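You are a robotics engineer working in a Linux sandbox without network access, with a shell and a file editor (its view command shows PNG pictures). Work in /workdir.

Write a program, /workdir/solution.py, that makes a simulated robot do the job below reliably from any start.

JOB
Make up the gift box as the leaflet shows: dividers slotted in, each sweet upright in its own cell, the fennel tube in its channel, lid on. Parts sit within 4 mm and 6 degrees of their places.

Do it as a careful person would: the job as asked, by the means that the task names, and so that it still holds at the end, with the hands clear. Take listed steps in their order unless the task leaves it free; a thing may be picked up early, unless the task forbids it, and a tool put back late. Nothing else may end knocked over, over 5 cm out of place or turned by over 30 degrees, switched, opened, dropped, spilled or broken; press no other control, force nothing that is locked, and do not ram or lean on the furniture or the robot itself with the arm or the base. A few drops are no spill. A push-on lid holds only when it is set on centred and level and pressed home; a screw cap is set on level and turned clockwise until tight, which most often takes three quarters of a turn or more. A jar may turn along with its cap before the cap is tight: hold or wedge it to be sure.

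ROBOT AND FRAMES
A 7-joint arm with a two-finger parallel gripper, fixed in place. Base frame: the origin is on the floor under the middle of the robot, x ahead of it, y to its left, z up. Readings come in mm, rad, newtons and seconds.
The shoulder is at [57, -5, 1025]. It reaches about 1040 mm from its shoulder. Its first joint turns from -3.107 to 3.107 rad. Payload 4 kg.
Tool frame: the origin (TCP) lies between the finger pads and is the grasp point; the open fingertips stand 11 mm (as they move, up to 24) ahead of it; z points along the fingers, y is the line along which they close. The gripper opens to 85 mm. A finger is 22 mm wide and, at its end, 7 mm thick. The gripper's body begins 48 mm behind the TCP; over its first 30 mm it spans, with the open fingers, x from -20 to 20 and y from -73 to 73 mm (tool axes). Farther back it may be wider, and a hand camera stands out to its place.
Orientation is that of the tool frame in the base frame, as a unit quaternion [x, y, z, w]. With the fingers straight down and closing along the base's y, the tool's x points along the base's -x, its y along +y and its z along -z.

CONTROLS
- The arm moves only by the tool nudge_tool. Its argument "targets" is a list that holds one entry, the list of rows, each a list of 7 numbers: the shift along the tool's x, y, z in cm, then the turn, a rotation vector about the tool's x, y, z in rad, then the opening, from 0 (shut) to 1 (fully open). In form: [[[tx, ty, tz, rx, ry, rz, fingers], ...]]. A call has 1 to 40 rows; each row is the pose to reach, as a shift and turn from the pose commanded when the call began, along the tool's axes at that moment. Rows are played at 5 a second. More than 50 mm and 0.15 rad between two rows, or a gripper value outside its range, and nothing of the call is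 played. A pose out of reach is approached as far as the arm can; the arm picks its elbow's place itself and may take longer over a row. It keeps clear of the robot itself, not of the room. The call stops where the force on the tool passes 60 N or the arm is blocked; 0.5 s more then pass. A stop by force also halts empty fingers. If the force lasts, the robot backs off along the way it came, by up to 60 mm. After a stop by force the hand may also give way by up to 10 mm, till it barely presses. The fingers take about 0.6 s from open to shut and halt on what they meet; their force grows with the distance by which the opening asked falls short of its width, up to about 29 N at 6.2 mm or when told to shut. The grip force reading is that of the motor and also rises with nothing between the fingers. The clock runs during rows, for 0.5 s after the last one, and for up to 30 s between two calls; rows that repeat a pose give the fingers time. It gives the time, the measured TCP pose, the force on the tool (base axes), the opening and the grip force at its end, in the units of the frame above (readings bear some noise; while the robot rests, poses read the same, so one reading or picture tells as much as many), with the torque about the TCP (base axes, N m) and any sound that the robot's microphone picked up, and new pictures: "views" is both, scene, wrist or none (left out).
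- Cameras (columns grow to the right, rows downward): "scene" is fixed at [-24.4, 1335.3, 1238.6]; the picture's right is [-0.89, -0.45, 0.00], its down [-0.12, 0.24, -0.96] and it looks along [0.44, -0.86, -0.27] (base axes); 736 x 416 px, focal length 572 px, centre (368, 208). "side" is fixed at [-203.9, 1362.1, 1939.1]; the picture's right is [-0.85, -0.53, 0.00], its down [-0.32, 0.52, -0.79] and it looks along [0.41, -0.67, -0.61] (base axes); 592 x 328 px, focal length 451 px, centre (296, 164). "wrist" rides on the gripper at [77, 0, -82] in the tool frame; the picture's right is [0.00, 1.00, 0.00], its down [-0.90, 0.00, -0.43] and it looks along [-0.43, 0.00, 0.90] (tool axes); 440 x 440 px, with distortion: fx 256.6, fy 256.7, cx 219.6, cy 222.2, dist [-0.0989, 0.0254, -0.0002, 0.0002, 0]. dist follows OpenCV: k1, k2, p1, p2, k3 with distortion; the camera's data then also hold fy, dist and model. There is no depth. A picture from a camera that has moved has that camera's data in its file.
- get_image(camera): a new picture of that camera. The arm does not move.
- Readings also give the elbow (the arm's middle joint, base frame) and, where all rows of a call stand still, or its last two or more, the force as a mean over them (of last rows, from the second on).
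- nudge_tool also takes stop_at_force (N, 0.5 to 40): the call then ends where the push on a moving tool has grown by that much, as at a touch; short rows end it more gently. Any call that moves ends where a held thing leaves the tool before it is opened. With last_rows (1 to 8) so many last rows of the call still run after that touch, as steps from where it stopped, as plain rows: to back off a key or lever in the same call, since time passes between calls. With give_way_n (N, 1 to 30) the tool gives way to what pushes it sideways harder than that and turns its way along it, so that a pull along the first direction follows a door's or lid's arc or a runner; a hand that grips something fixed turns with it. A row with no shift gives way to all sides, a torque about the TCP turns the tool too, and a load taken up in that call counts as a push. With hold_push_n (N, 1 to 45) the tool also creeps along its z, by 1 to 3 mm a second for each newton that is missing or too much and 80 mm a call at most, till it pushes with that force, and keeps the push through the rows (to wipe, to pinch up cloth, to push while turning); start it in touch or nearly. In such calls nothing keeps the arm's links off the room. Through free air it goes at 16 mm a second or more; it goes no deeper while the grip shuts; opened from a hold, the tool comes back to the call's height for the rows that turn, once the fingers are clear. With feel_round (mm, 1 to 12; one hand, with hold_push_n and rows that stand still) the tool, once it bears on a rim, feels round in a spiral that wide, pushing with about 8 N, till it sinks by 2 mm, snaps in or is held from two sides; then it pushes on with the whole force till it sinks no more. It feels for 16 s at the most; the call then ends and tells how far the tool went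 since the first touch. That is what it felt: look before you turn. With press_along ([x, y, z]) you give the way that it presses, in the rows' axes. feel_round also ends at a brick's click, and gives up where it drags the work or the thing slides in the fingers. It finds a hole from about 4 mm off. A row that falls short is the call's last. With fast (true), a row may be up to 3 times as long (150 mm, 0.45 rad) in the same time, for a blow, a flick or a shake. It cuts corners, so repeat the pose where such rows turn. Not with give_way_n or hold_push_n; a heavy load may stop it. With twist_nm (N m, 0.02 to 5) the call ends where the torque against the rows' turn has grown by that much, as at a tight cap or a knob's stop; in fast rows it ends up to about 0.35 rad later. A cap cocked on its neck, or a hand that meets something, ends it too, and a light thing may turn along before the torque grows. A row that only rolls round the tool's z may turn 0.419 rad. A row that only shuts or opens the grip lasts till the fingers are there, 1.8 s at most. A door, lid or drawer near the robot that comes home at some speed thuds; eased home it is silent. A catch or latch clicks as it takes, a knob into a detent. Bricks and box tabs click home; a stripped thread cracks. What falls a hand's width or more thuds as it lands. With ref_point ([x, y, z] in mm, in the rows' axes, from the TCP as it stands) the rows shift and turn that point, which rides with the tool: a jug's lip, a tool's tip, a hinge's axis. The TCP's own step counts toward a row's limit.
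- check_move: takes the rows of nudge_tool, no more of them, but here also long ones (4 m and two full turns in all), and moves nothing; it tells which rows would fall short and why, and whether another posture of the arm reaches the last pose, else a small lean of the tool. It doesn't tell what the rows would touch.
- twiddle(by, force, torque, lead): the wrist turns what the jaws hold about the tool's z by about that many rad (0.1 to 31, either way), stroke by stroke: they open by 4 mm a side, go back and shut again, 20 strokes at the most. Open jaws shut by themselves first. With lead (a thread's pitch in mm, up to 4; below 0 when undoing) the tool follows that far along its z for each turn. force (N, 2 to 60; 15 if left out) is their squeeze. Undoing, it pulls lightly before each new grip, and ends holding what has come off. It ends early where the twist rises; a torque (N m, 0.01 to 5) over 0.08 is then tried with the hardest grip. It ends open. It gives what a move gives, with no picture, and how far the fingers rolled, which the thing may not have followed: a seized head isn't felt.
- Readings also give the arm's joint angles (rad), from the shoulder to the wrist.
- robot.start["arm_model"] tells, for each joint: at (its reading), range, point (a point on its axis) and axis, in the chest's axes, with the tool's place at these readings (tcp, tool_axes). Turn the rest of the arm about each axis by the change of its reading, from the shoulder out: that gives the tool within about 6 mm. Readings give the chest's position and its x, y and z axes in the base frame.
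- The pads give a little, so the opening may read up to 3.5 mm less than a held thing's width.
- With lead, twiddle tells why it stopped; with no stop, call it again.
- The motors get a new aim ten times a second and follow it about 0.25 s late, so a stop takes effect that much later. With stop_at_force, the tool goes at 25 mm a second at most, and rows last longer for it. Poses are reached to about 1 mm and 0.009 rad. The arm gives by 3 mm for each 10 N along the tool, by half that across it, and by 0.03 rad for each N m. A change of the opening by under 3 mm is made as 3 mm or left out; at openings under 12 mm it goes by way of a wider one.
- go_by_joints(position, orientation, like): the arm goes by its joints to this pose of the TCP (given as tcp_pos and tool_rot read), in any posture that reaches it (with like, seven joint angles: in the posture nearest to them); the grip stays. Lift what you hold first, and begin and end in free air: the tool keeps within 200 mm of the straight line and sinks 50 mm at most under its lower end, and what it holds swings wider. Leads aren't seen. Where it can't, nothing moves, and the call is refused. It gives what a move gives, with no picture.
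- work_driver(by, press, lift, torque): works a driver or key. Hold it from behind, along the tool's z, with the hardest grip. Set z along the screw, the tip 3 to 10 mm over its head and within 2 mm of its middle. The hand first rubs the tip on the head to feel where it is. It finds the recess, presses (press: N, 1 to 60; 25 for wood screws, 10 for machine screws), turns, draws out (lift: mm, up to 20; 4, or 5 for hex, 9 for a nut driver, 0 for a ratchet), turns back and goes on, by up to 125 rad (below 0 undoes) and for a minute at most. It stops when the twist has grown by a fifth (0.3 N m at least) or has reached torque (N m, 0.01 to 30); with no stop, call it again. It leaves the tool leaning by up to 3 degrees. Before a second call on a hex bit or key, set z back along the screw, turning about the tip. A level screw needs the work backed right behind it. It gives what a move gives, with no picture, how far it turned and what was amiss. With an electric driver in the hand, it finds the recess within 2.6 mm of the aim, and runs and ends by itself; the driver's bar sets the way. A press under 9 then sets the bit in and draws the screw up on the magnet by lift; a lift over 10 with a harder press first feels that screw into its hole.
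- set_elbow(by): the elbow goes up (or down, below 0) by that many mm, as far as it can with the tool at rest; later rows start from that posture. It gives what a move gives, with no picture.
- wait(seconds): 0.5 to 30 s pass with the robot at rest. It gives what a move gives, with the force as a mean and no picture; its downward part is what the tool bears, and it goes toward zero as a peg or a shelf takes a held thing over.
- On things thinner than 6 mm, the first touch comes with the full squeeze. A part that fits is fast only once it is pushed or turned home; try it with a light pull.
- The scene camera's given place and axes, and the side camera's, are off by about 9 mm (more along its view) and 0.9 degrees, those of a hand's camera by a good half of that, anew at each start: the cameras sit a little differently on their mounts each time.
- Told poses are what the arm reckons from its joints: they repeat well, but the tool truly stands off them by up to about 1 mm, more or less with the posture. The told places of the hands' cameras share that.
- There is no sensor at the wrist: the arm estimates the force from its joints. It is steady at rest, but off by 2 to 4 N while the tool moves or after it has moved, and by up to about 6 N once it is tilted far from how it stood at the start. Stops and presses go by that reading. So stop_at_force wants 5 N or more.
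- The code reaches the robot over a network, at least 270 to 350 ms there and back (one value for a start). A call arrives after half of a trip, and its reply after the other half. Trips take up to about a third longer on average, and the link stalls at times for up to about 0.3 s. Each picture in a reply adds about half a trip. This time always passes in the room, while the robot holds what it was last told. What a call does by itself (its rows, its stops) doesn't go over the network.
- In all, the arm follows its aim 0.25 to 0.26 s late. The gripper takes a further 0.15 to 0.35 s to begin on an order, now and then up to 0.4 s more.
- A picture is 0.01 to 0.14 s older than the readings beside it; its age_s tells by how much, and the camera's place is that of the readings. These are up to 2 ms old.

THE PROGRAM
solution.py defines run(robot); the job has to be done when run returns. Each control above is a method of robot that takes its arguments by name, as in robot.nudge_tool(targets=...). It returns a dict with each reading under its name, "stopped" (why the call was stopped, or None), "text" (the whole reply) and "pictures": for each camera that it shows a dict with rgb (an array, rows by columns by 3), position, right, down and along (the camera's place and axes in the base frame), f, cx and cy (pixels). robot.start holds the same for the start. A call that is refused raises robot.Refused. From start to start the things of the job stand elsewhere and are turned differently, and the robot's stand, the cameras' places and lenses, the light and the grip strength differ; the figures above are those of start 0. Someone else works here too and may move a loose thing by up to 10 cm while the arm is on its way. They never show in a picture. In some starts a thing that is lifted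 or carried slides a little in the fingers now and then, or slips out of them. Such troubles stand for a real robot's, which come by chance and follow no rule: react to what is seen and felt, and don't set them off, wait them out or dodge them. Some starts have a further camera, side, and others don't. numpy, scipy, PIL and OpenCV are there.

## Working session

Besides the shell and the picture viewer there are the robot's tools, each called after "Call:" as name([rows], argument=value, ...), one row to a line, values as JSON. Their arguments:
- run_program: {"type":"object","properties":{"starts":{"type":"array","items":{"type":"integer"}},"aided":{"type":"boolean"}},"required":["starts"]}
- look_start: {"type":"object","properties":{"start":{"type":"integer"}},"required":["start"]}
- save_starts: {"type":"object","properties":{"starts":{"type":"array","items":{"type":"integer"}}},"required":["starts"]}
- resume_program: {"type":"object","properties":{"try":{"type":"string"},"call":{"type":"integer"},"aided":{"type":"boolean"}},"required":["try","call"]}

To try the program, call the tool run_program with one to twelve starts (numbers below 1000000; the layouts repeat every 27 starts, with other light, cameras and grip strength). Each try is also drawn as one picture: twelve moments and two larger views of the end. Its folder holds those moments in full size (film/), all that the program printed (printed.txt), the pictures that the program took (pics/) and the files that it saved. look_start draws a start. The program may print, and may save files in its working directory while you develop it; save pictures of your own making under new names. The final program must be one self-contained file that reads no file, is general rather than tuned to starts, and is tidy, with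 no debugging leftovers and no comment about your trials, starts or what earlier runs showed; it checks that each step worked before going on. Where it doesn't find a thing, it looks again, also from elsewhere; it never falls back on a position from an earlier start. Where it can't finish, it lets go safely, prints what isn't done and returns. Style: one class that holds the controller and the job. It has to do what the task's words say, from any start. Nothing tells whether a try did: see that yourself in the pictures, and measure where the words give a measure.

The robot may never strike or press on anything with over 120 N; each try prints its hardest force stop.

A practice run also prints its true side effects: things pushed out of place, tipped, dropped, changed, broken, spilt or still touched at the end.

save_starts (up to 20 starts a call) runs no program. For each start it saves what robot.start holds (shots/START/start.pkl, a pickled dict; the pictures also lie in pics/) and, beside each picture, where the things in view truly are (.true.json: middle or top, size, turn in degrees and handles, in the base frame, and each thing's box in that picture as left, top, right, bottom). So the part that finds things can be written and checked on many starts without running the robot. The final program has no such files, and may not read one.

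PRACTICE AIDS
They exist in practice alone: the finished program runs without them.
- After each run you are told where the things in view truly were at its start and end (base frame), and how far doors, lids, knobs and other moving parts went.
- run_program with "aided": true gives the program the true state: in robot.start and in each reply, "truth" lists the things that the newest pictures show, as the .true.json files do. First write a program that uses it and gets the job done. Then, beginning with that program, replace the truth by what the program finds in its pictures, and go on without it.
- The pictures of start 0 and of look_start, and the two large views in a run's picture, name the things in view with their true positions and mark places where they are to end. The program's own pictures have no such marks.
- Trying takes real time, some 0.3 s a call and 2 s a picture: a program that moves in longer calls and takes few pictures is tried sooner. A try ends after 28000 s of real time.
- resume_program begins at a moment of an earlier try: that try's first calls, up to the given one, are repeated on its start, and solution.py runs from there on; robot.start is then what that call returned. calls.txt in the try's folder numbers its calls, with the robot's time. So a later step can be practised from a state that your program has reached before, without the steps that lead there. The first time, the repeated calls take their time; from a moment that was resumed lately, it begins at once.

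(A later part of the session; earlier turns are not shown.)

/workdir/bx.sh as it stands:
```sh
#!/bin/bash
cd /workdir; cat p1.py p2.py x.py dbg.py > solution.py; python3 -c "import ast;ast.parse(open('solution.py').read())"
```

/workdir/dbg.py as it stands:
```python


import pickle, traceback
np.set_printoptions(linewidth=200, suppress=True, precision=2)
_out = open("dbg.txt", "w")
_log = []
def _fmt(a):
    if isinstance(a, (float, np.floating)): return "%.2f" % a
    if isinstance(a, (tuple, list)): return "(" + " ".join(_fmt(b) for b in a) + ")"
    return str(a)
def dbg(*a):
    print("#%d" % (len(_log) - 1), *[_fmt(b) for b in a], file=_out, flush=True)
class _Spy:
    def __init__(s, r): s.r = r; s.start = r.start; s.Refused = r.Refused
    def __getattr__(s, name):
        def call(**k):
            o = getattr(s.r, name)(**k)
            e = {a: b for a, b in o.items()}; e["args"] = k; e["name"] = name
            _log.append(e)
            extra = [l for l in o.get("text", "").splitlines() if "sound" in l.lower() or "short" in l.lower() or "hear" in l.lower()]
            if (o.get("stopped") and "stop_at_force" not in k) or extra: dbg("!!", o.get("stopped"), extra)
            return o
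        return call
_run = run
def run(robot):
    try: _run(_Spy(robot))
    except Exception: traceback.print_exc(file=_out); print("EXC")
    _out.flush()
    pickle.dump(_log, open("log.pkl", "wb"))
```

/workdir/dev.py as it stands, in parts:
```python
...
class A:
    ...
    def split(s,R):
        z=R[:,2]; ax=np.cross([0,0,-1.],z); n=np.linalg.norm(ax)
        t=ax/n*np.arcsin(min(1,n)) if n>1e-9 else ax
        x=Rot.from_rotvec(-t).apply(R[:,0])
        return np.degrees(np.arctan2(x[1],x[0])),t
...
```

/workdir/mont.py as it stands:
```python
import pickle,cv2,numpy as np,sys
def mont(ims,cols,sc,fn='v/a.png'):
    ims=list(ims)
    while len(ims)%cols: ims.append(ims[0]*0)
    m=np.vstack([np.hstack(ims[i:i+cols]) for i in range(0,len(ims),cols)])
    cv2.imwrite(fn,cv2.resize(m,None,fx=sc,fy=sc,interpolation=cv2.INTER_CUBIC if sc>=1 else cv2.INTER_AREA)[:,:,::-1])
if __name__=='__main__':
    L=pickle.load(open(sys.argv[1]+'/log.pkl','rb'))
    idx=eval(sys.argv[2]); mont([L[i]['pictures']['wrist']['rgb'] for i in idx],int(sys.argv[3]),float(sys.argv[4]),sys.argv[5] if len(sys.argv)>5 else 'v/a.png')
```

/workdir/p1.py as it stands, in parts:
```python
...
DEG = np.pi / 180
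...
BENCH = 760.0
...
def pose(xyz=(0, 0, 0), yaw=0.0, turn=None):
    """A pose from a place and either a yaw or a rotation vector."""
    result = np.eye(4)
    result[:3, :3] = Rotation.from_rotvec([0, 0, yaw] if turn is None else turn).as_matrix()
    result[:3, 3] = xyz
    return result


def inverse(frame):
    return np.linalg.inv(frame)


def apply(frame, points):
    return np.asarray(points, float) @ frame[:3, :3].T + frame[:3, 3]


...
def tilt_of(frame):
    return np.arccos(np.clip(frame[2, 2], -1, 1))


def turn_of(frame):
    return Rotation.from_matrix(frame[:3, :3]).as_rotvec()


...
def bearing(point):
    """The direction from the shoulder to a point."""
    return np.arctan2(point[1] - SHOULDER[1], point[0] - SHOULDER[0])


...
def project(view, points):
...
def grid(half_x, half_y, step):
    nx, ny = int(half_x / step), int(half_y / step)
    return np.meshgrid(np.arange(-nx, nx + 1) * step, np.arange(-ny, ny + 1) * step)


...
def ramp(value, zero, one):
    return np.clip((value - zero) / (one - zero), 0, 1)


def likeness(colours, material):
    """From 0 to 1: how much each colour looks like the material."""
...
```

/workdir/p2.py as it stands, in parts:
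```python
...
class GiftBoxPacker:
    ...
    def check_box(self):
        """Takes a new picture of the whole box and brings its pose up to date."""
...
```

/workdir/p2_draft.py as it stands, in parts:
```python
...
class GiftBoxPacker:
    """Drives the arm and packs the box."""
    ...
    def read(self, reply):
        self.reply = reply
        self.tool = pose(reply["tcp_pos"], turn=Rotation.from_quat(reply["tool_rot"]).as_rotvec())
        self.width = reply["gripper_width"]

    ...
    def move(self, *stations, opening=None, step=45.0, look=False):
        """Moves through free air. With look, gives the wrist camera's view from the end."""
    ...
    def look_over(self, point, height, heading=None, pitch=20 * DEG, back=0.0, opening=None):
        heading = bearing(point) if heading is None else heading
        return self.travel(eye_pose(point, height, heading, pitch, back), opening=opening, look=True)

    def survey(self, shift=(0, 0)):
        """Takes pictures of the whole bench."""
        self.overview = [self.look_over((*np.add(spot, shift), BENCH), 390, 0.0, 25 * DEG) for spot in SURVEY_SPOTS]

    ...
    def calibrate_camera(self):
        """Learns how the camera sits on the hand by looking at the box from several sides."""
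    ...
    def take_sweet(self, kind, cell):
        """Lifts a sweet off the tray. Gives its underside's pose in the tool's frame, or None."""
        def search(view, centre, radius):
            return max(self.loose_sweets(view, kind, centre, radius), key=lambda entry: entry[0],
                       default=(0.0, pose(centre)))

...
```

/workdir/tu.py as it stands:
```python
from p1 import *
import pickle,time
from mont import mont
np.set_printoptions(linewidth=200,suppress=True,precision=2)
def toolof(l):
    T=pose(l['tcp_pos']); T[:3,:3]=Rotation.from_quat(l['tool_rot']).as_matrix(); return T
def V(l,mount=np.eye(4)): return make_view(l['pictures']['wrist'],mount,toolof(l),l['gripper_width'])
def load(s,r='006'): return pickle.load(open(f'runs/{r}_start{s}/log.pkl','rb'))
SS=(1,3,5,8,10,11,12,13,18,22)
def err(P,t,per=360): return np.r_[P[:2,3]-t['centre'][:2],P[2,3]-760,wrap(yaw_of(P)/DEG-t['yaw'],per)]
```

Call:
resume_program(try="runs/011_start3", call=197, aided=true)

```text
start 3: the program ran to its end; ended at 724 s after 109 calls; force stops 0; side effects: none; picture: runs/012_start3/film.png
truly, at the start (base frame, mm): open gift box middle [707.0, 164.0, 777.0], turned 84.0 degrees; long divider middle [663.0, 422.0, 778.0], turned 0.0 degrees; long divider middle [663.0, 397.0, 778.0], turned 0.0 degrees; short divider middle [663.0, 372.0, 778.0], turned 0.0 degrees; short divider middle [663.0, 347.0, 778.0], turned 0.0 degrees; short divider middle [663.0, 322.0, 778.0], turned 0.0 degrees; gift box lid middle [709.0, 563.0, 786.0], turned -76.0 degrees; orange laddu middle [600.0, -55.0, 778.0], turned -94.0 degrees; orange laddu middle [596.0, -119.0, 778.0], turned -94.0 degrees; orange laddu middle [592.0, -183.0, 778.0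], turned -94.0 degrees; pistachio barfi middle [652.0, -59.0, 778.0], turned -94.0 degrees; pistachio barfi middle [648.0, -122.0, 778.0], turned -94.0 degrees; pistachio barfi middle [643.0, -186.0, 778.0], turned -94.0 degrees; brown peda middle [704.0, -62.0, 778.0], turned -94.0 degrees; brown peda middle [700.0, -126.0, 778.0], turned -94.0 degrees; brown peda middle [695.0, -190.0, 778.0], turned -94.0 degrees
truly, at the end (base frame, mm): open gift box middle [707.0, 164.0, 777.0], turned 84.0 degrees; long divider middle [696.0, 165.0, 774.0], turned 84.0 degrees; long divider middle [741.0, 160.0, 774.0], turned 84.0 degrees; short divider middle [718.0, 163.0, 774.0], turned -6.0 degrees; short divider middle [714.0, 118.0, 774.0], turned -6.0 degrees; short divider middle [724.0, 209.0, 774.0], turned -6.0 degrees; gift box lid middle [709.0, 563.0, 786.0], turned -76.0 degrees; orange laddu middle [666.0, 99.0, 778.0], turned 1.0 degrees; orange laddu middle [713.0, 140.0, 778.0], turned -88.0 degrees; orange laddu middle [592.0, -183.0, 778.0], turned -94.0 degrees; pistachio barfi middle [652.0, -59.0, 778.0], turned -94.0 degrees; pistachio barfi middle [720.0, 186.0, 778.0], turned -96.0 degrees; pistachio barfi middle [671.0, 145.0, 778.0], turned -96.0 degrees; brown peda middle [726.0, 231.0, 778.0], turned -11.0 degrees; brown peda middle [676.0, 191.0, 778.0], turned -94.0 degrees; brown peda middle [755.0, 89.0, 778.0], turned -86.0 degrees
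```

```bash
cd /workdir && grep -v '  box' runs/012_start3/dbg.txt | cut -c1-220; python3 - <<'E'
from tu import *
A=load(3,'012')
for t in A[-1]['truth']:
    if 'divider' not in t['name']: print(t['name'],t['size'],t['foot_top_z'],t.get('tilt'))
E
```

```text
#3 find box 0.82 [706.9 165.3] 84.00
#4 box [707.22 164.78 760.  ] 83.95 0.65 117
#9 calib 5 [ 3.88 -1.68 -0.63] [-0.22 -0.95  0.06] [708.33 164.49 760.  ] 83.75 0.21
#10   sweet? pink ([-3.72 -2.82] 7.75 1.00)
#10 reach False (0 0)
#21 ((2.80 2.10) (1.90 2.20) (2.00 2.10) (1.00 2.20) (1.00 2.20) (-0.20 2.00) (-0.60 3.20) (-0.60 3.20) (-0.60 4.40) (-0.70 5.60))
#22 (-0.80 -2.60 4.60)
#24   sweet? pink ([-1.15 -0.53] 17.90 1.00)
#24   sweet? laddu ([-0.71 -0.88] 12.95 0.90)
#24 reach True (3 0)
#35 ((2.90 0.40) (2.80 0.40) (1.90 0.20) (0.60 0.10) (0.70 0.20) (-0.00 -0.20) (-0.00 -0.20) (-0.50 1.10) (-0.70 2.20) (-0.80 3.60))
#36 (-1.40 -1.30 3.80)
#38   sweet? laddu ([1.99 0.22] 18.96 0.91)
#38   sweet? laddu ([1.99 0.22] 18.96 0.91)
#38 reach True (-2 2)
#50 ((3.50 1.20) (2.30 1.20) (2.40 1.20) (1.50 0.60) (1.60 0.60) (0.60 0.70) (-0.60 0.70) (-0.60 0.70) (-0.80 2.60) (-0.90 3.30) (-1.10 4.50))
#51 (-0.80 2.20 4.10)
#53   sweet? laddu ([-1.5   2.65] 16.75 0.90)
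#53   sweet? peda ([-0.22 -1.63] 3.49 0.89)
#53 reach True (-2 -2)
#64 ((3.60 1.30) (2.60 1.20) (2.70 1.20) (1.70 1.10) (0.70 0.90) (0.80 0.80) (-0.20 1.00) (-0.40 2.70) (-0.40 3.10) (-0.50 4.80))
#65 (-1.80 -1.00 4.30)
#67   sweet? peda ([-0.31 -0.84] 13.91 0.87)
#67   sweet? peda ([-0.31 -0.84] 13.91 0.87)
#67 reach True (0 0)
#77 ((2.90 0.30) (2.80 0.10) (2.00 0.10) (0.90 0.10) (1.00 0.00) (0.40 0.40) (0.40 0.40) (-0.60 1.40) (-0.60 3.10))
#78 (-0.80 -0.30 2.70)
#80   sweet? peda ([-0.04  0.4 ] 4.26 0.87)
#80   sweet? barfi ([-0.31 -0.84] 1.10 1.00)
#80 reach True (2 -2)
#91 ((2.80 2.10) (1.90 2.10) (1.90 2.10) (0.90 1.90) (1.00 2.10) (-0.20 2.00) (-0.60 2.30) (-0.60 2.70) (-0.60 4.40) (-0.60 5.60))
#92 (-3.60 0.10 6.70)
#94   sweet? barfi ([ 0.53 -1.15] 1.06 0.99)
#94   sweet? barfi ([ 0.53 -1.15] 1.06 0.99)
#94 reach True (0 0)
#105 ((3.40 1.00) (2.40 0.50) (1.40 0.30) (1.50 0.20) (0.30 -0.10) (0.40 -0.20) (-0.40 0.10) (-0.40 2.10) (-0.40 2.30) (-0.40 4.00))
#106 (0.40 1.10 3.20)
#108   sweet? barfi ([-0.44  0.35] 0.82 1.00)
open gift box [190.0, 166.0, 35.0] [760.0, 795.0] 0
gift box lid [199.0, 175.0, 37.0] [760.0, 813.0] 4
orange laddu [36.0, 35.0, 28.0] [764.0, 792.0] 0
orange laddu [36.0, 35.0, 28.0] [764.0, 792.0] 0
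orange laddu [36.0, 35.0, 28.0] [764.0, 792.0] 0
pistachio barfi [36.0, 35.0, 28.0] [764.0, 792.0] 0
pistachio barfi [36.0, 35.0, 28.0] [764.0, 792.0] 0
pistachio barfi [36.0, 35.0, 28.0] [764.0, 792.0] 0
brown peda [36.0, 35.0, 28.0] [764.0, 792.0] 0
brown peda [36.0, 35.0, 28.0] [764.0, 792.0] 0
brown peda [36.0, 35.0, 28.0] [764.0, 792.0] 0
```

```bash
cd /workdir && cat > x.py <<'E'

def drop_at(p, goal, step=25.0):
    """Carries toward the goal and beyond, opening so that the load leaves about there."""
    d = (goal - p.aim)[:3, 3]; d[2] = 0; d /= np.linalg.norm(d)
    start = pose(-3 * step * d) @ goal
    p.move(start, step=step)
    poses = [pose(k * step * d) @ start for k in range(1, 5)]
    poses += poses[-1:] * 3
    rows = [[*(inverse(p.aim) @ e)[:3, 3] / 10, *turn_of(inverse(p.aim) @ e), (p.opening + (12 if k >= 1 else 0)) / 85] for k, e in enumerate(poses)]
    p.read(p.robot.nudge_tool(targets=[np.array(rows).tolist()], views="none"))
    p.aim = p.tool; p.load = None; p.opening += 12
    dbg("DROP", goal[:3, 3], p.tool[:3, 3], (p.reply["stopped"] or "")[:40])

def three_views(p, point):
    out = pose(yaw=bearing(point))
    for a, b in ((-45, 50), (45, 0), (-45, -50)):
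        p.look_over(apply(out, (a, b, 0)) + point, 170, bearing(point))
    dbg("VIEWS", point)

def run(robot):
    p = GiftBoxPacker(robot)
    p.survey(); p.calibrate_camera(); p.check_box()
    rng = np.random.default_rng(int(abs(p.box[0, 3]) * 10))
    spots = [(-60, 35), (0, 35), (60, 35), (-60, -45), (0, -45), (60, -45)]
    kinds = ["laddu", "barfi", "peda"] * 3 + ["pink"] * 3
    for k, kind in enumerate(kinds):
        if not p.take_sweet(kind, (23, -11)): continue
        if k in (0, 1, 2, 3, 4, 9):
            spot = apply(p.box, (*(np.array(spots.pop()) + rng.uniform(-23, 23, 2)), 0))
        else:
            spot = np.array([*p.load.taken_at[:2, 3], 0]); spot = spot + (p.box[:3, 3] - spot) * rng.uniform(0.0, 0.35)
        now = (p.aim @ p.load.held)[:3, 3]
        drop_at(p, pose((*(spot - now)[:2], 0)) @ p.aim)
        three_views(p, np.array([*(p.tool @ pose((0, 0, 20)))[:2, 3], BENCH + 20]))
    p.check_box()
E
./bx.sh; grep -n "divider?" runs/011_start{2,3,4}/dbg.txt | cut -c1-50 | awk 'NR%5==0'
```

```text
runs/011_start2/dbg.txt:60:#82   divider? ([ 0.  -
runs/011_start3/dbg.txt:57:#81   divider? ([ 0.   
runs/011_start4/dbg.txt:66:#84   divider? ([ 0.   
```

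Call:
resume_program(try="runs/011_start2", call=83, aided=true)

```text
start 2: the program ran to its end; ended at 606 s after 151 calls; force stops 0; side effects: none; picture: runs/013_start2/film.png
truly, at the start (base frame, mm): open gift box middle [560.0, 182.0, 777.0], turned 56.0 degrees; long divider middle [520.0, 470.0, 778.0], turned 0.0 degrees; long divider middle [520.0, 445.0, 778.0], turned 0.0 degrees; short divider middle [520.0, 420.0, 778.0], turned 0.0 degrees; short divider middle [520.0, 395.0, 778.0], turned 0.0 degrees; short divider middle [520.0, 370.0, 778.0], turned 0.0 degrees; gift box lid middle [543.0, 603.0, 786.0], turned 175.0 degrees; orange laddu middle [460.0, -16.0, 778.0], turned -93.0 degrees; orange laddu middle [456.0, -80.0, 778.0], turned -93.0 degrees; orange laddu middle [441.0, -157.0, 778.0], turned 80.0 degrees; pistachio barfi middle [512.0, -19.0, 778.0], turned -93.0 degrees; pistachio barfi middle [508.0, -83.0, 778.0], turned -93.0 degrees; pistachio barfi middle [505.0, -147.0, 778.0], turned -93.0 degrees; brown peda middle [564.0, -22.0, 778.0], turned -93.0 degrees; brown peda middle [560.0, -86.0, 778.0], turned -93.0 degrees; brown peda middle [556.0, -149.0, 778.0], turned -93.0 degrees
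truly, at the end (base frame, mm): open gift box middle [560.0, 182.0, 777.0], turned 55.0 degrees; long divider middle [551.0, 189.0, 774.0], turned 55.0 degrees; long divider middle [588.0, 163.0, 774.0], turned 55.0 degrees; short divider middle [569.0, 177.0, 774.0], turned -35.0 degrees; short divider middle [543.0, 139.0, 774.0], turned -35.0 degrees; short divider middle [596.0, 214.0, 774.0], turned -35.0 degrees; gift box lid middle [543.0, 603.0, 786.0], turned 175.0 degrees; orange laddu middle [470.0, -37.0, 778.0], turned -98.0 degrees; orange laddu middle [549.0, 217.0, 781.0], turned -117.0 degrees; orange laddu middle [584.0, 199.0, 781.0], turned 53.0 degrees; pistachio barfi middle [511.0, -10.0, 778.0], turned -93.0 degrees; pistachio barfi middle [525.0, 182.0, 781.0], turned -111.0 degrees; pistachio barfi middle [599.0, 137.0, 781.0], turned -22.0 degrees; brown peda middle [564.0, 91.0, 781.0], turned -117.0 degrees; brown peda middle [548.0, -40.0, 778.0], turned -93.0 degrees; brown peda middle [556.0, -149.0, 778.0], turned -93.0 degrees
```

Call:
resume_program(try="runs/011_start4", call=85, aided=true)

```text
start 4: the program ran to its end; ended at 616 s after 158 calls; force stops 0; side effects: none; picture: runs/014_start4/film.png
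truly, at the start (base frame, mm): open gift box middle [627.0, 202.0, 777.0], turned -6.0 degrees; long divider middle [568.0, 466.0, 778.0], turned 3.0 degrees; long divider middle [569.0, 441.0, 778.0], turned 3.0 degrees; short divider middle [570.0, 416.0, 778.0], turned 3.0 degrees; short divider middle [571.0, 391.0, 778.0], turned 3.0 degrees; short divider middle [573.0, 366.0, 778.0], turned 3.0 degrees; gift box lid middle [599.0, 598.0, 786.0], turned 16.0 degrees; orange laddu middle [507.0, 5.0, 778.0], turned -91.0 degrees; orange laddu middle [506.0, -59.0, 778.0], turned -91.0 degrees; orange laddu middle [493.0, -139.0, 778.0], turned -5.0 degrees; pistachio barfi middle [559.0, 3.0, 778.0], turned -91.0 degrees; pistachio barfi middle [558.0, -61.0, 778.0], turned -91.0 degrees; pistachio barfi middle [556.0, -125.0, 778.0], turned -91.0 degrees; brown peda middle [611.0, 2.0, 778.0], turned -91.0 degrees; brown peda middle [610.0, -62.0, 778.0], turned -91.0 degrees; brown peda middle [608.0, -126.0, 778.0], turned -91.0 degrees
truly, at the end (base frame, mm): open gift box middle [682.0, 293.0, 777.0], turned 10.0 degrees; long divider middle [680.0, 305.0, 774.0], turned 10.0 degrees; long divider middle [688.0, 259.0, 774.0], turned 10.0 degrees; short divider middle [684.0, 282.0, 774.0], turned 99.0 degrees; short divider middle [639.0, 275.0, 774.0], turned 100.0 degrees; short divider middle [729.0, 290.0, 774.0], turned 100.0 degrees; gift box lid middle [597.0, 615.0, 786.0], turned 19.0 degrees; orange laddu middle [510.0, 10.0, 778.0], turned -94.0 degrees; orange laddu middle [686.0, 161.0, 774.0], turned 112.0 degrees; orange laddu middle [710.0, 238.0, 781.0], turned -138.0 degrees; pistachio barfi middle [561.0, 6.0, 778.0], turned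 -92.0 degrees; pistachio barfi middle [630.0, 223.0, 782.0], turned -79.0 degrees; pistachio barfi middle [709.0, 294.0, 782.0], turned 2.0 degrees; brown peda middle [617.0, 23.0, 778.0], turned -88.0 degrees; brown peda middle [576.0, 112.0, 774.0], turned -92.0 degrees; brown peda middle [608.0, -126.0, 778.0], turned -91.0 degrees
```

```bash
cd /workdir && cat > dr.py <<'E'
from tu import *
import sys,re
for r,s in eval(sys.argv[1]):
    L=load(s,r); ims=[]
    for line in open(f'runs/{r}_start{s}/dbg.txt'):
        if 'VIEWS' in line:
            i=int(line.split()[0][1:]); T=L[i]['truth']; b=[t for t in T if t['name']=='open gift box'][0]
            ims.append(L[i-1]['pictures']['wrist']['rgb'][130:370,100:340])
            print(i,b['centre'],b['yaw'],[(t['name'][-5:],t['tilt'],t['centre'][2]) for t in T if t['name'][-5:] in('laddu','barfi',' peda') and (t['tilt']>2 or t['centre'][2]!=778)])
    mont(ims,6,1.0,f'v/d{s}.png')
E
python3 dr.py "[('013',2),('014',4)]" | cut -c1-200; grep '!!' runs/014_start4/dbg.txt | cut -c1-100; python3 -c "
import cv2,numpy as np
cv2.imwrite('v/a.png',np.vstack([cv2.imread('v/d2.png'),cv2.imread('v/d4.png')]))"
```

```text
22 [560.0, 182.0, 777.0] 55.0 [('laddu', 94, 782.0)]
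35 [560.0, 182.0, 777.0] 55.0 [('laddu', 95, 782.0), ('barfi', 99, 781.0)]
48 [560.0, 182.0, 777.0] 55.0 [('laddu', 95, 782.0), ('barfi', 99, 781.0), (' peda', 75, 781.0)]
59 [560.0, 182.0, 777.0] 55.0 [('laddu', 75, 781.0), ('laddu', 95, 782.0), ('barfi', 98, 781.0), (' peda', 75, 781.0)]
70 [560.0, 182.0, 777.0] 55.0 [('laddu', 75, 781.0), ('laddu', 99, 781.0), ('barfi', 75, 781.0), ('barfi', 99, 781.0), (' peda', 75, 781.0)]
81 [560.0, 182.0, 777.0] 55.0 [('laddu', 75, 781.0), ('laddu', 99, 781.0), ('barfi', 75, 781.0), ('barfi', 99, 781.0), (' peda', 75, 781.0)]
92 [560.0, 182.0, 777.0] 55.0 [('laddu', 75, 781.0), ('laddu', 99, 781.0), ('barfi', 75, 781.0), ('barfi', 99, 781.0), (' peda', 75, 781.0)]
103 [560.0, 182.0, 777.0] 55.0 [('laddu', 75, 781.0), ('laddu', 99, 781.0), ('barfi', 75, 781.0), ('barfi', 99, 781.0), (' peda', 75, 781.0)]
114 [560.0, 182.0, 777.0] 55.0 [('laddu', 75, 781.0), ('laddu', 99, 781.0), ('barfi', 75, 781.0), ('barfi', 99, 781.0), (' peda', 75, 781.0)]
127 [560.0, 182.0, 777.0] 55.0 [('laddu', 75, 781.0), ('laddu', 99, 781.0), ('barfi', 75, 781.0), ('barfi', 99, 781.0), (' peda', 75, 781.0)]
138 [560.0, 182.0, 777.0] 55.0 [('laddu', 75, 781.0), ('laddu', 99, 781.0), ('barfi', 75, 781.0), ('barfi', 99, 781.0), (' peda', 75, 781.0)]
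149 [560.0, 182.0, 777.0] 55.0 [('laddu', 75, 781.0), ('laddu', 99, 781.0), ('barfi', 75, 781.0), ('barfi', 99, 781.0), (' peda', 75, 781.0)]
21 [629.0, 202.0, 777.0] -6.0 [('laddu', 75, 781.0)]
34 [637.0, 220.0, 777.0] -5.0 [('laddu', 75, 781.0), ('barfi', 37, 805.0)]
47 [637.0, 220.0, 777.0] -5.0 [('laddu', 75, 781.0), ('barfi', 37, 805.0), (' peda', 0, 774.0)]
58 [682.0, 293.0, 777.0] 10.0 [('laddu', 180, 774.0), ('laddu', 75, 781.0), ('barfi', 79, 782.0), (' peda', 0, 774.0)]
69 [682.0, 293.0, 777.0] 10.0 [('laddu', 180, 774.0), ('laddu', 75, 781.0), ('barfi', 99, 782.0), ('barfi', 79, 782.0), (' peda', 0, 774.0)]
80 [682.0, 293.0, 777.0] 10.0 [('laddu', 180, 774.0), ('laddu', 75, 781.0), ('barfi', 99, 782.0), ('barfi', 79, 782.0), (' peda', 0, 774.0)]
91 [682.0, 293.0, 777.0] 10.0 [('laddu', 180, 774.0), ('laddu', 75, 781.0), ('barfi', 99, 782.0), ('barfi', 79, 782.0), (' peda', 0, 774.0)]
102 [682.0, 293.0, 777.0] 10.0 [('laddu', 180, 774.0), ('laddu', 75, 781.0), ('barfi', 99, 782.0), ('barfi', 79, 782.0), (' peda', 0, 774.0)]
113 [682.0, 293.0, 777.0] 10.0 [('laddu', 180, 774.0), ('laddu', 75, 781.0), ('barfi', 99, 782.0), ('barfi', 79, 782.0), (' peda', 0, 774.0)]
128 [682.0, 293.0, 777.0] 10.0 [('laddu', 180, 774.0), ('laddu', 75, 781.0), ('barfi', 99, 782.0), ('barfi', 79, 782.0), (' peda', 0, 774.0)]
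139 [682.0, 293.0, 777.0] 10.0 [('laddu', 180, 774.0), ('laddu', 75, 781.0), ('barfi', 99, 782.0), ('barfi', 79, 782.0), (' peda', 0, 774.0)]
150 [682.0, 293.0, 777.0] 10.0 [('laddu', 180, 774.0), ('laddu', 75, 781.0), ('barfi', 99, 782.0), ('barfi', 79, 782.0), (' peda', 0, 774.0)]
```

View /workdir/v/a.png

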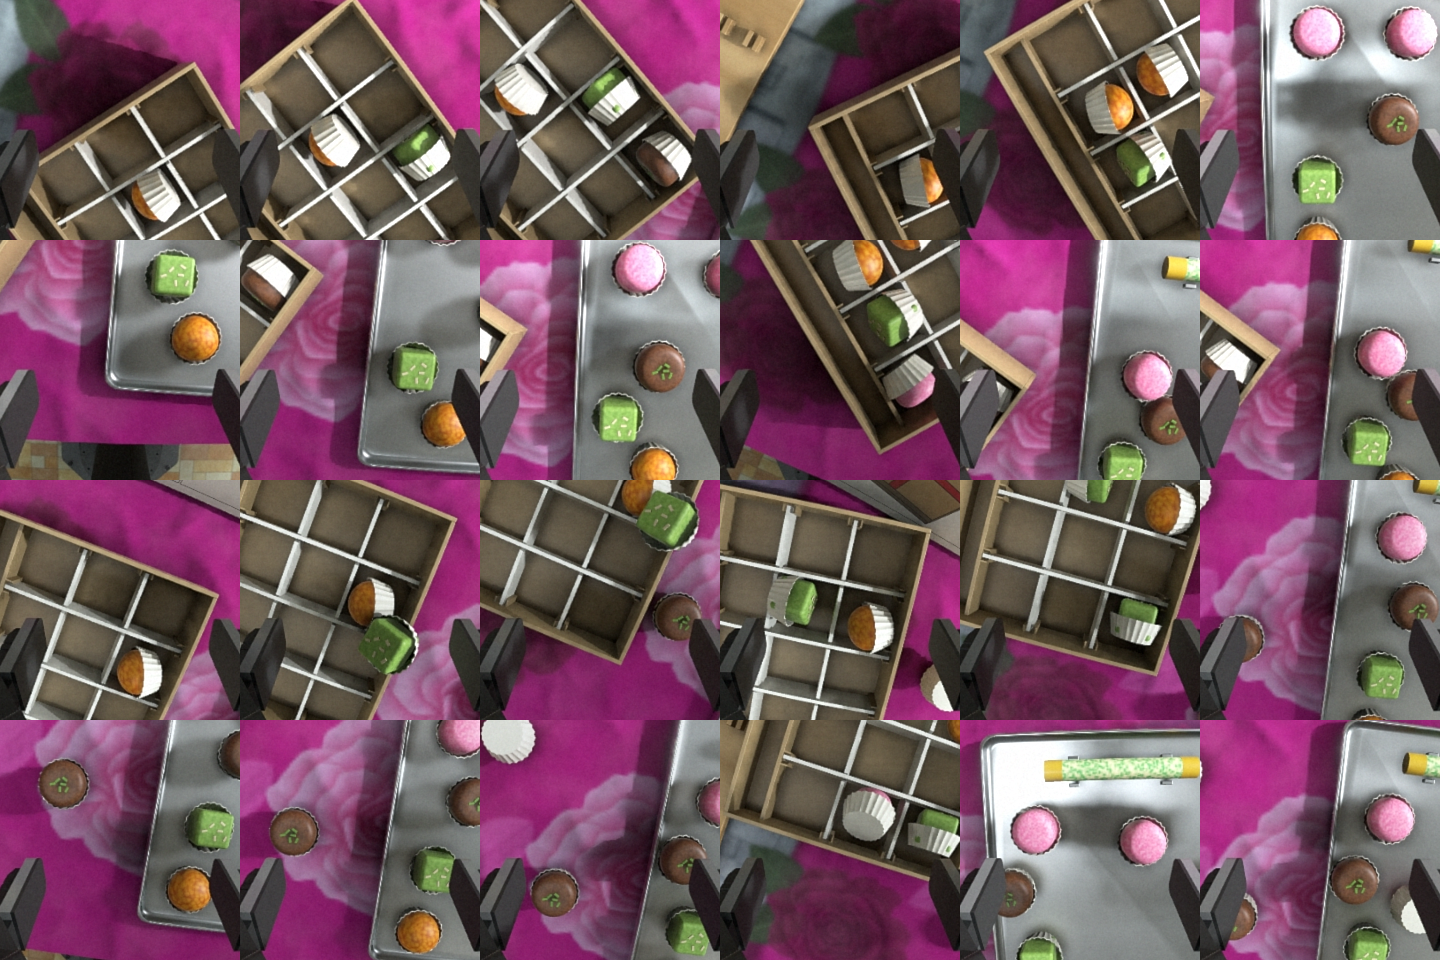

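```bash
cd /workdir && cat > p1b.py <<'E'


# ---------------------------------------------------------------- things that have fallen

def turned_shape(profile):
    """The surface of a round thing. The profile's rows are radius, height and the material up to the next row."""
    points, areas, materials = [], [], []
    for (r0, z0, material), (r1, z1, _) in zip(profile, profile[1:]):
        rings = int(np.ceil(np.hypot(r1 - r0, z1 - z0) / 4.5))
        for share in (np.arange(rings) + 0.5) / rings:
            r, z = r0 + share * (r1 - r0), z0 + share * (z1 - z0)
            count = max(8, int(1.2 * r))
            for angle in (np.arange(count) + share) * 2 * np.pi / count:
                points.append(apply(pose(yaw=angle), (r, 0, z)))
                areas.append(apply(pose(yaw=angle), (z1 - z0, 0, r0 - r1)) * 2 * np.pi * r / count / rings)
                materials.append(material)
    return SimpleNamespace(points=np.array(points), areas=np.array(areas), materials=np.array(materials))


def sweet_shape(kind):
    """A sweet in its paper cup, about its middle."""
    shoulder = {"laddu": (13.0, 6.5), "barfi": (13.5, 12.5)}.get(kind, (14.5, 9.5))
    return turned_shape(((0, -14, "white"), (13.7, -14, "white"), (17.7, 0.5, kind), (14.5, 0.5, kind),
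                         (*shoulder, kind), (shoulder[0] - 5.5, 13.5, kind), (0, 14, kind)))


def evidence(view, material):
    """Per pixel, from -1 where it speaks against the material to 1 where it speaks for it."""
    like = likeness(1.5 * cv2.GaussianBlur(view.rgb, (0, 0), 1.0), material)
    if material != "white":
        return (2 * like - 1) * view.free
    blue = np.log(cv2.GaussianBlur(view.rgb[..., 2], (0, 0), 1.0) + 12)
    standing_out = ramp(blue - cv2.morphologyEx(blue, cv2.MORPH_OPEN, np.ones((61, 61))), 0.1, 0.4)
    return (like * (1 + standing_out) - 1) * view.free


def fit_shape(views, shape, places, turns):
    """The pose at which a shape best explains several views, evolved from many guesses: score and pose."""
    names, material = np.unique(shape.materials, return_inverse=True)
    maps = [np.array([evidence(view, name) for name in names]) for view in views]
    size = np.linalg.norm(shape.areas, axis=1).sum() / 4

    def scores(places, turns):
        axes = turns.as_matrix().transpose(0, 2, 1)
        points, areas = shape.points @ axes + places[:, None], shape.areas @ axes
        total = 0.0
        for view, layers in zip(views, maps):
            toward = view.camera[:3, 3] - places
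            shown = np.maximum(areas @ (toward / np.linalg.norm(toward, axis=1)[:, None])[..., None], 0)[..., 0]
            at = np.clip(np.rint(project(view, points)), 0, np.array(view.free.shape[::-1]) - 1).astype(int)
            total = total + (shown * layers[material, at[..., 1], at[..., 0]]).sum(1)
        return total / (size * len(views))

    random = np.random.default_rng(0)
    reach = np.sqrt(np.mean(shape.points ** 2, 0).sum() - np.mean(shape.points ** 2, 0))
    for spread in np.geomspace(4.0, 0.4, 10):
        score = np.concatenate([scores(places[i:i + 1000], turns[i:i + 1000]) for i in range(0, len(places), 1000)])
        best = np.argsort(-score)[:int(25 * spread)]
        result = pose(places[best[0]], turn=turns[best[0]].as_rotvec())
        parents = np.resize(best, 900)
        noise = random.normal(size=(900, 6)) * spread * (np.arange(900) >= len(best))[:, None]
        places = places[parents] + noise[:, :3] * [0.7, 0.7, 1.5]
        turns = turns[parents] * Rotation.from_rotvec(noise[:, 3:] / reach)
    return score.max(), result


def fit_sweet(views, kind, centre, radius):
    """A sweet that lies anyhow round a point: score and the pose of its middle."""
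    random = np.random.default_rng(0)
    count = int(3 * radius ** 2)
    places = random.uniform((*centre[:2] - radius, BENCH + 14), (*centre[:2] + radius, BENCH + 52), (count, 3))
    return fit_shape(views, sweet_shape(kind), places, Rotation.random(count, random))
E
cat > t3.py <<'E'
from tu import *
exec(open('p1b.py').read())
import re,sys
NAME={'orange laddu':'laddu','pistachio barfi':'barfi','brown peda':'peda'}
def mount_of(d):
    for line in open(d+'/dbg.txt'):
        m=re.search(r'calib \d \[(.*?)\] \[(.*?)\]',line)
        if m: M=pose(np.array(m[1].split(),float),turn=np.array(m[2].split(),float)*DEG)
    return M
def draw(view,shape,P):
    im=view.rgb.astype(np.uint8).copy(); pts=apply(P,shape.points); n=shape.areas@P[:3,:3].T
    vis=n@(view.camera[:3,3]-P[:3,3])>0
    c=project(view,P[:3,3]).astype(int)
    im=cv2.resize(im,None,fx=2,fy=2)
    for q,m in zip(project(view,pts[vis]),shape.materials[vis]): cv2.circle(im,tuple((2*q+.5).astype(int)),1,(0,0,255) if m=='white' else (255,255,0),-1)
    im=np.pad(im,((90,90),(90,90),(0,0))); c=np.clip(2*c,0,879)
    return im[c[1]:c[1]+180,c[0]:c[0]+180]
if __name__=='__main__':
  ims=[]
  for r,s in [('013',2),('014',4)]:
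    d=f'runs/{r}_start{s}'; L=load(s,r); M=mount_of(d); kind=None
    for line in open(d+'/dbg.txt'):
        if line.split()[1]=='sweet': kind=line.split()[2]
        if 'VIEWS' in line:
            i=int(line.split()[0][1:]); c=np.array(line.split('[')[1].split(']')[0].split(),float)
            vs=[V(L[j],M) for j in (i-2,i-1,i)]; t0=time.time()
            sc,P=fit_sweet(vs,kind,c,55)
            T=min((t for t in L[i]['truth'] if NAME.get(t['name'])==kind),key=lambda t:np.linalg.norm(P[:3,3]-t['centre']),default=None)
            print(s,i,kind,'%.2f'%sc,'tilt %d'%(tilt_of(P)/DEG),T and (T['tilt'],P[:3,3]-T['centre']),'%.1fs'%(time.time()-t0))
            ims.append(draw(vs[1],sweet_shape(kind),P))
  mont(ims,8,1.0)
E
python3 t3.py
```

```text
2 22 laddu 0.79 tilt 101 (94, array([0.12, 1.56, 0.86])) 1.4s
2 35 barfi 0.87 tilt 108 (99, array([-0.46,  0.24,  1.43])) 1.3s
2 48 peda 0.69 tilt 90 (75, array([ 1.68, -1.86, -0.13])) 1.2s
2 59 laddu 1.03 tilt 159 (75, array([ 28.21, 124.57, -35.03])) 1.1s
2 70 barfi 0.90 tilt 82 (75, array([-0.36, -0.37,  1.76])) 1.2s
2 81 peda 0.81 tilt 167 (0, array([ 36.97,   7.39, -21.14])) 1.2s
2 92 laddu 1.02 tilt 170 (0, array([  5.54,  42.55, -24.96])) 1.1s
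2 103 barfi 0.89 tilt 168 (0, array([-54.13,  11.35, -31.55])) 1.2s
2 114 peda 0.89 tilt 162 (0, array([ 37.83,  33.68, -40.05])) 1.1s
2 127 pink 0.79 tilt 78 None 1.1s
2 138 pink 1.02 tilt 7 None 1.1s
2 149 pink 1.02 tilt 14 None 1.2s
4 21 laddu 0.89 tilt 86 (75, array([-2.74, -0.43,  0.68])) 1.1s
4 34 barfi 0.96 tilt 44 (37, array([-1.56, -0.08, -1.15])) 1.2s
4 47 peda 0.54 tilt 14 (0, array([-1.46,  0.54,  0.52])) 1.2s
4 58 laddu 0.87 tilt 86 (75, array([-1.37, -0.5 ,  1.33])) 1.3s
4 69 barfi 0.86 tilt 105 (99, array([-1.78,  0.71,  1.95])) 1.6s
4 80 peda 0.89 tilt 169 (0, array([-19.33,  30.46, -32.17])) 1.2s
4 91 laddu 1.02 tilt 155 (0, array([80.64, 16.38, -5.74])) 1.1s
4 102 barfi 0.90 tilt 161 (0, array([ 42.45,   6.67, -38.1 ])) 1.2s
4 113 peda 0.78 tilt 154 (0, array([-34.58,   4.03,  -8.17])) 1.2s
4 128 pink 0.91 tilt 147 None 1.2s
4 139 pink 1.03 tilt 44 None 1.2s
4 150 pink 1.00 tilt 12 None 1.2s
```

View /workdir/v/a.png

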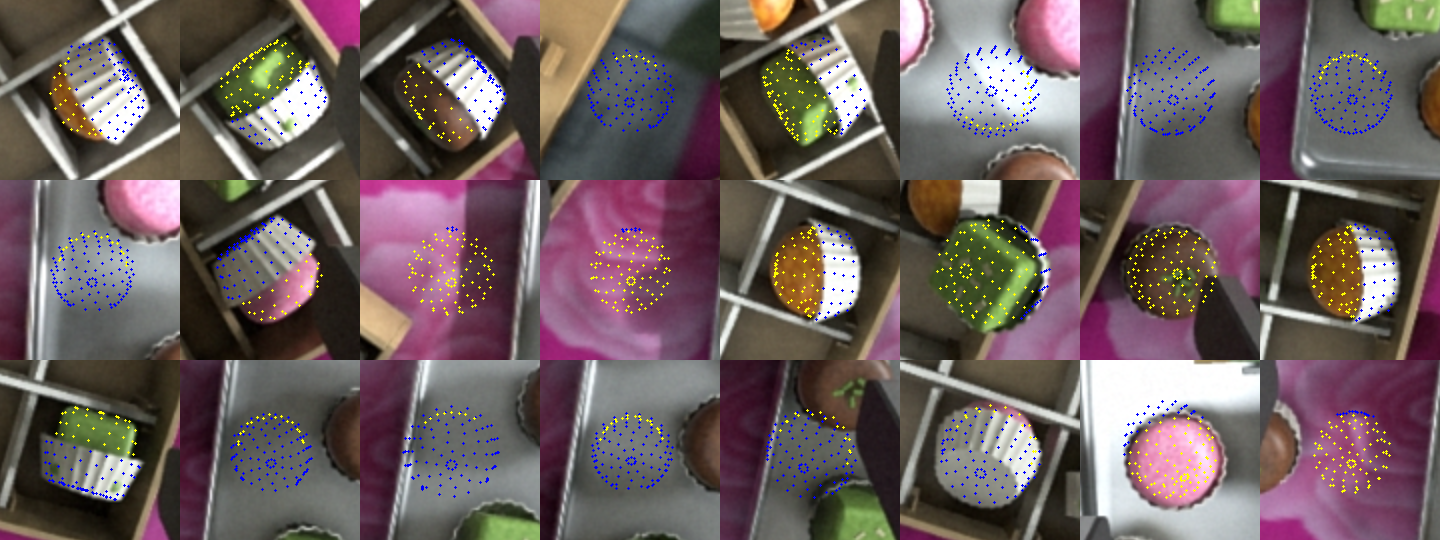

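```bash
cd /workdir && python3 - <<'E'
s=open('p1b.py').read()
a=s.index('def evidence'); b=s.index('def fit_shape')
s=s[:a]+'''def strokes(length):
    """Kernels with one straight line each."""
    x, y = grid(length / 2, length / 2, 1.0)
    return [((np.abs(np.cos(a) * y - np.sin(a) * x) < 0.6) & (np.hypot(x, y) <= length / 2)).astype(np.uint8)
            for a in np.arange(0, 180, 22.5) * DEG]


def evidence(view, material, too_big):
    """Per pixel, from -1 against the material to 1 for it; 0 in patches that one of the kernels fits into."""
    colours = cv2.GaussianBlur(view.rgb, (0, 0), 1.0)
    like = likeness(1.5 * colours, material)
    layer = like * (colours[..., 2] + 1 if material == "white" else 1)
    closed = cv2.dilate(layer, np.ones((3, 3)))
    background = np.max([cv2.morphologyEx(closed, cv2.MORPH_OPEN, kernel) for kernel in too_big], 0)
    standing_out = ramp(background / (layer + 1e-3), 0.9, 0.6) * (0.7 if material == "white" else 1)
    return (like * (1 + standing_out) - 1) * view.free


'''+s[b:]
s=s.replace("def fit_shape(views, shape, places, turns):","def fit_shape(views, shape, too_big, places, turns):").replace("evidence(view, name)","evidence(view, name, too_big)").replace("sweet_shape(kind), places","sweet_shape(kind), strokes(76), places")
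open('p1b.py','w').write(s)
E
python3 t3.py
```

```text
2 22 laddu 0.59 tilt 101 (94, array([-0.13,  0.8 ,  2.64])) 1.6s
2 35 barfi 0.69 tilt 106 (99, array([-0.55,  0.29,  1.93])) 1.9s
2 48 peda 0.57 tilt 90 (75, array([ 1.45, -1.29,  0.6 ])) 1.9s
2 59 laddu 0.16 tilt 168 (75, array([-26.68, 115.  , -26.38])) 1.9s
2 70 barfi 0.77 tilt 79 (75, array([-0.35, -0.41,  0.81])) 2.1s
2 81 peda 0.42 tilt 43 (0, array([ 0.62, -0.71,  3.57])) 2.0s
2 92 laddu 0.50 tilt 42 (0, array([  3.03,   0.32, -11.65])) 1.9s
2 103 barfi 0.82 tilt 25 (0, array([-0.45, -0.42, -3.76])) 2.0s
2 114 peda 0.43 tilt 29 (0, array([-1.04, -0.24,  2.06])) 2.1s
2 127 pink 0.62 tilt 73 None 2.1s
2 138 pink 0.63 tilt 25 None 2.0s
2 149 pink 0.69 tilt 8 None 1.8s
4 21 laddu 0.74 tilt 85 (75, array([-2.08, -0.12,  0.7 ])) 1.3s
4 34 barfi 0.92 tilt 40 (37, array([-1.76,  0.34, -0.81])) 1.4s
4 47 peda 0.55 tilt 18 (0, array([-1.9 ,  0.46,  1.97])) 1.4s
4 58 laddu 0.73 tilt 86 (75, array([-1.27, -0.4 ,  1.42])) 1.3s
4 69 barfi 0.66 tilt 106 (99, array([-1.83,  1.15,  2.07])) 1.5s
4 80 peda 0.58 tilt 4 (0, array([-0.65,  1.35,  0.44])) 1.4s
4 91 laddu 0.65 tilt 21 (0, array([-1.49,  0.27, -6.91])) 1.3s
4 102 barfi 0.76 tilt 36 (0, array([-3.44, -0.93, -4.1 ])) 1.4s
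4 113 peda 0.73 tilt 7 (0, array([-1.26,  1.62,  0.9 ])) 1.4s
4 128 pink 0.55 tilt 143 None 1.4s
4 139 pink 0.98 tilt 1 None 1.7s
4 150 pink 0.86 tilt 20 None 1.7s
```

View /workdir/v/a.png

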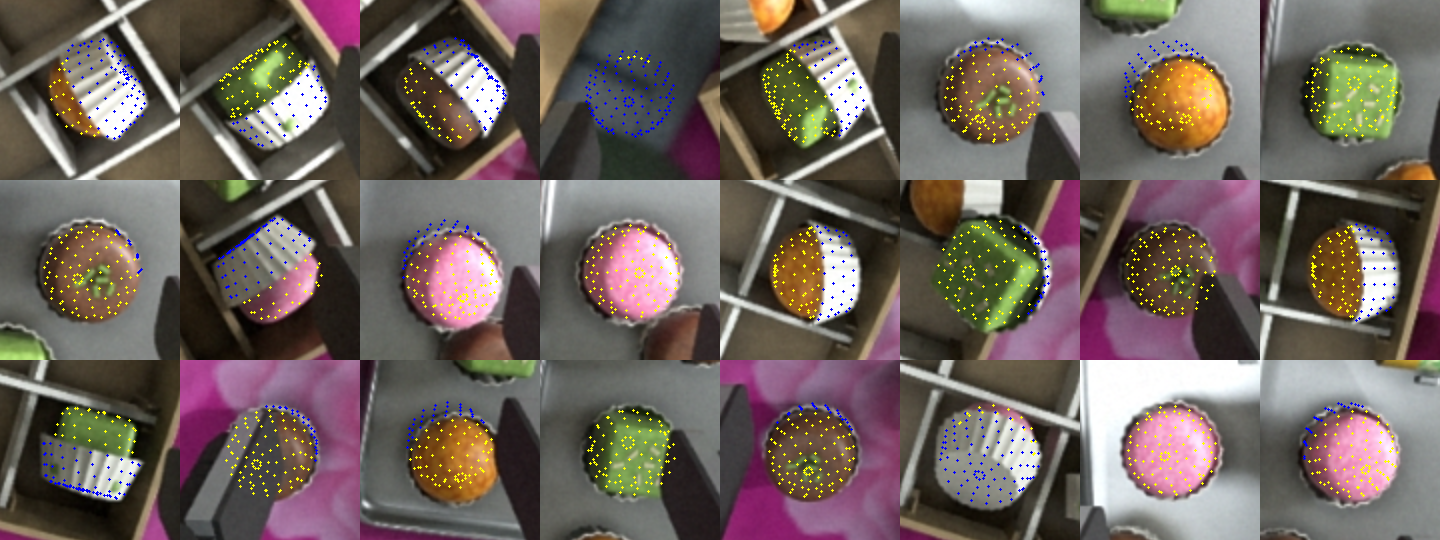

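```bash
cd /workdir && python3 - <<'E'
s=open('p1b.py').read()
s=s.replace("rings = int(np.ceil(np.hypot(r1 - r0, z1 - z0) / 4.5))","rings = int(np.ceil(np.hypot(r1 - r0, z1 - z0) / 4.0)) if material else 0")
a=s.index('    shoulder = '); b=s.index('def strokes')
s=s[:a]+'''    body = {"laddu": ((14.5, 0), (13, 6.3), (8.3, 11.8)), "barfi": ((13.5, 0), (13.5, 12.5), (12, 14))}.get(
        kind, ((14.8, 0), (14.5, 9.5), (10, 13.7)))
    cup = ((0, -14, "white"), (13.7, -14, "white"), (17.5, -0.5, None))
    return turned_shape((*cup, *((r, z, kind) for r, z in body), (0, 14, None)))


'''+s[b:]
open('p1b.py','w').write(s)
E
python3 t3.py
```

```text
2 22 laddu 0.67 tilt 102 (94, array([-0.16,  1.41,  2.54])) 1.7s
2 35 barfi 0.70 tilt 109 (99, array([-1.26,  1.01,  3.77])) 2.1s
2 48 peda 0.59 tilt 94 (75, array([ 1.65, -1.45,  0.85])) 2.0s
2 59 laddu 0.18 tilt 161 (75, array([-27.58, 116.08, -26.38])) 1.8s
2 70 barfi 0.74 tilt 79 (75, array([ 0.45, -1.61,  0.01])) 1.9s
2 81 peda 0.37 tilt 29 (0, array([ 0.34, -1.37, -0.64])) 1.8s
2 92 laddu 0.59 tilt 10 (0, array([-0.59,  0.69, -2.08])) 1.6s
2 103 barfi 0.70 tilt 39 (0, array([ 4.73, -2.19, -5.59])) 1.4s
2 114 peda 0.38 tilt 28 (0, array([-0.22, -0.96, -1.49])) 1.5s
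2 127 pink 0.64 tilt 77 None 1.7s
2 138 pink 0.60 tilt 26 None 1.4s
2 149 pink 0.65 tilt 7 None 1.4s
4 21 laddu 0.79 tilt 86 (75, array([-2.62, -0.19,  1.09])) 1.3s
4 34 barfi 0.79 tilt 44 (37, array([-1.83,  0.17, -1.09])) 1.5s
4 47 peda 0.49 tilt 22 (0, array([-1.6 ,  0.85, -0.32])) 1.5s
4 58 laddu 0.79 tilt 85 (75, array([-1.53,  0.39,  1.3 ])) 1.2s
4 69 barfi 0.69 tilt 106 (99, array([-1.56,  1.94,  3.69])) 1.4s
4 80 peda 0.43 tilt 14 (0, array([-0.87,  0.02,  2.02])) 1.4s
4 91 laddu 0.69 tilt 16 (0, array([-2.18, -0.01, -2.05])) 1.3s
4 102 barfi 0.68 tilt 24 (0, array([-0.68, -0.8 , -5.23])) 1.5s
4 113 peda 0.56 tilt 7 (0, array([-1.75,  1.62, -1.06])) 1.5s
4 128 pink 0.60 tilt 150 None 1.4s
4 139 pink 0.80 tilt 5 None 1.7s
4 150 pink 0.77 tilt 19 None 1.6s
```

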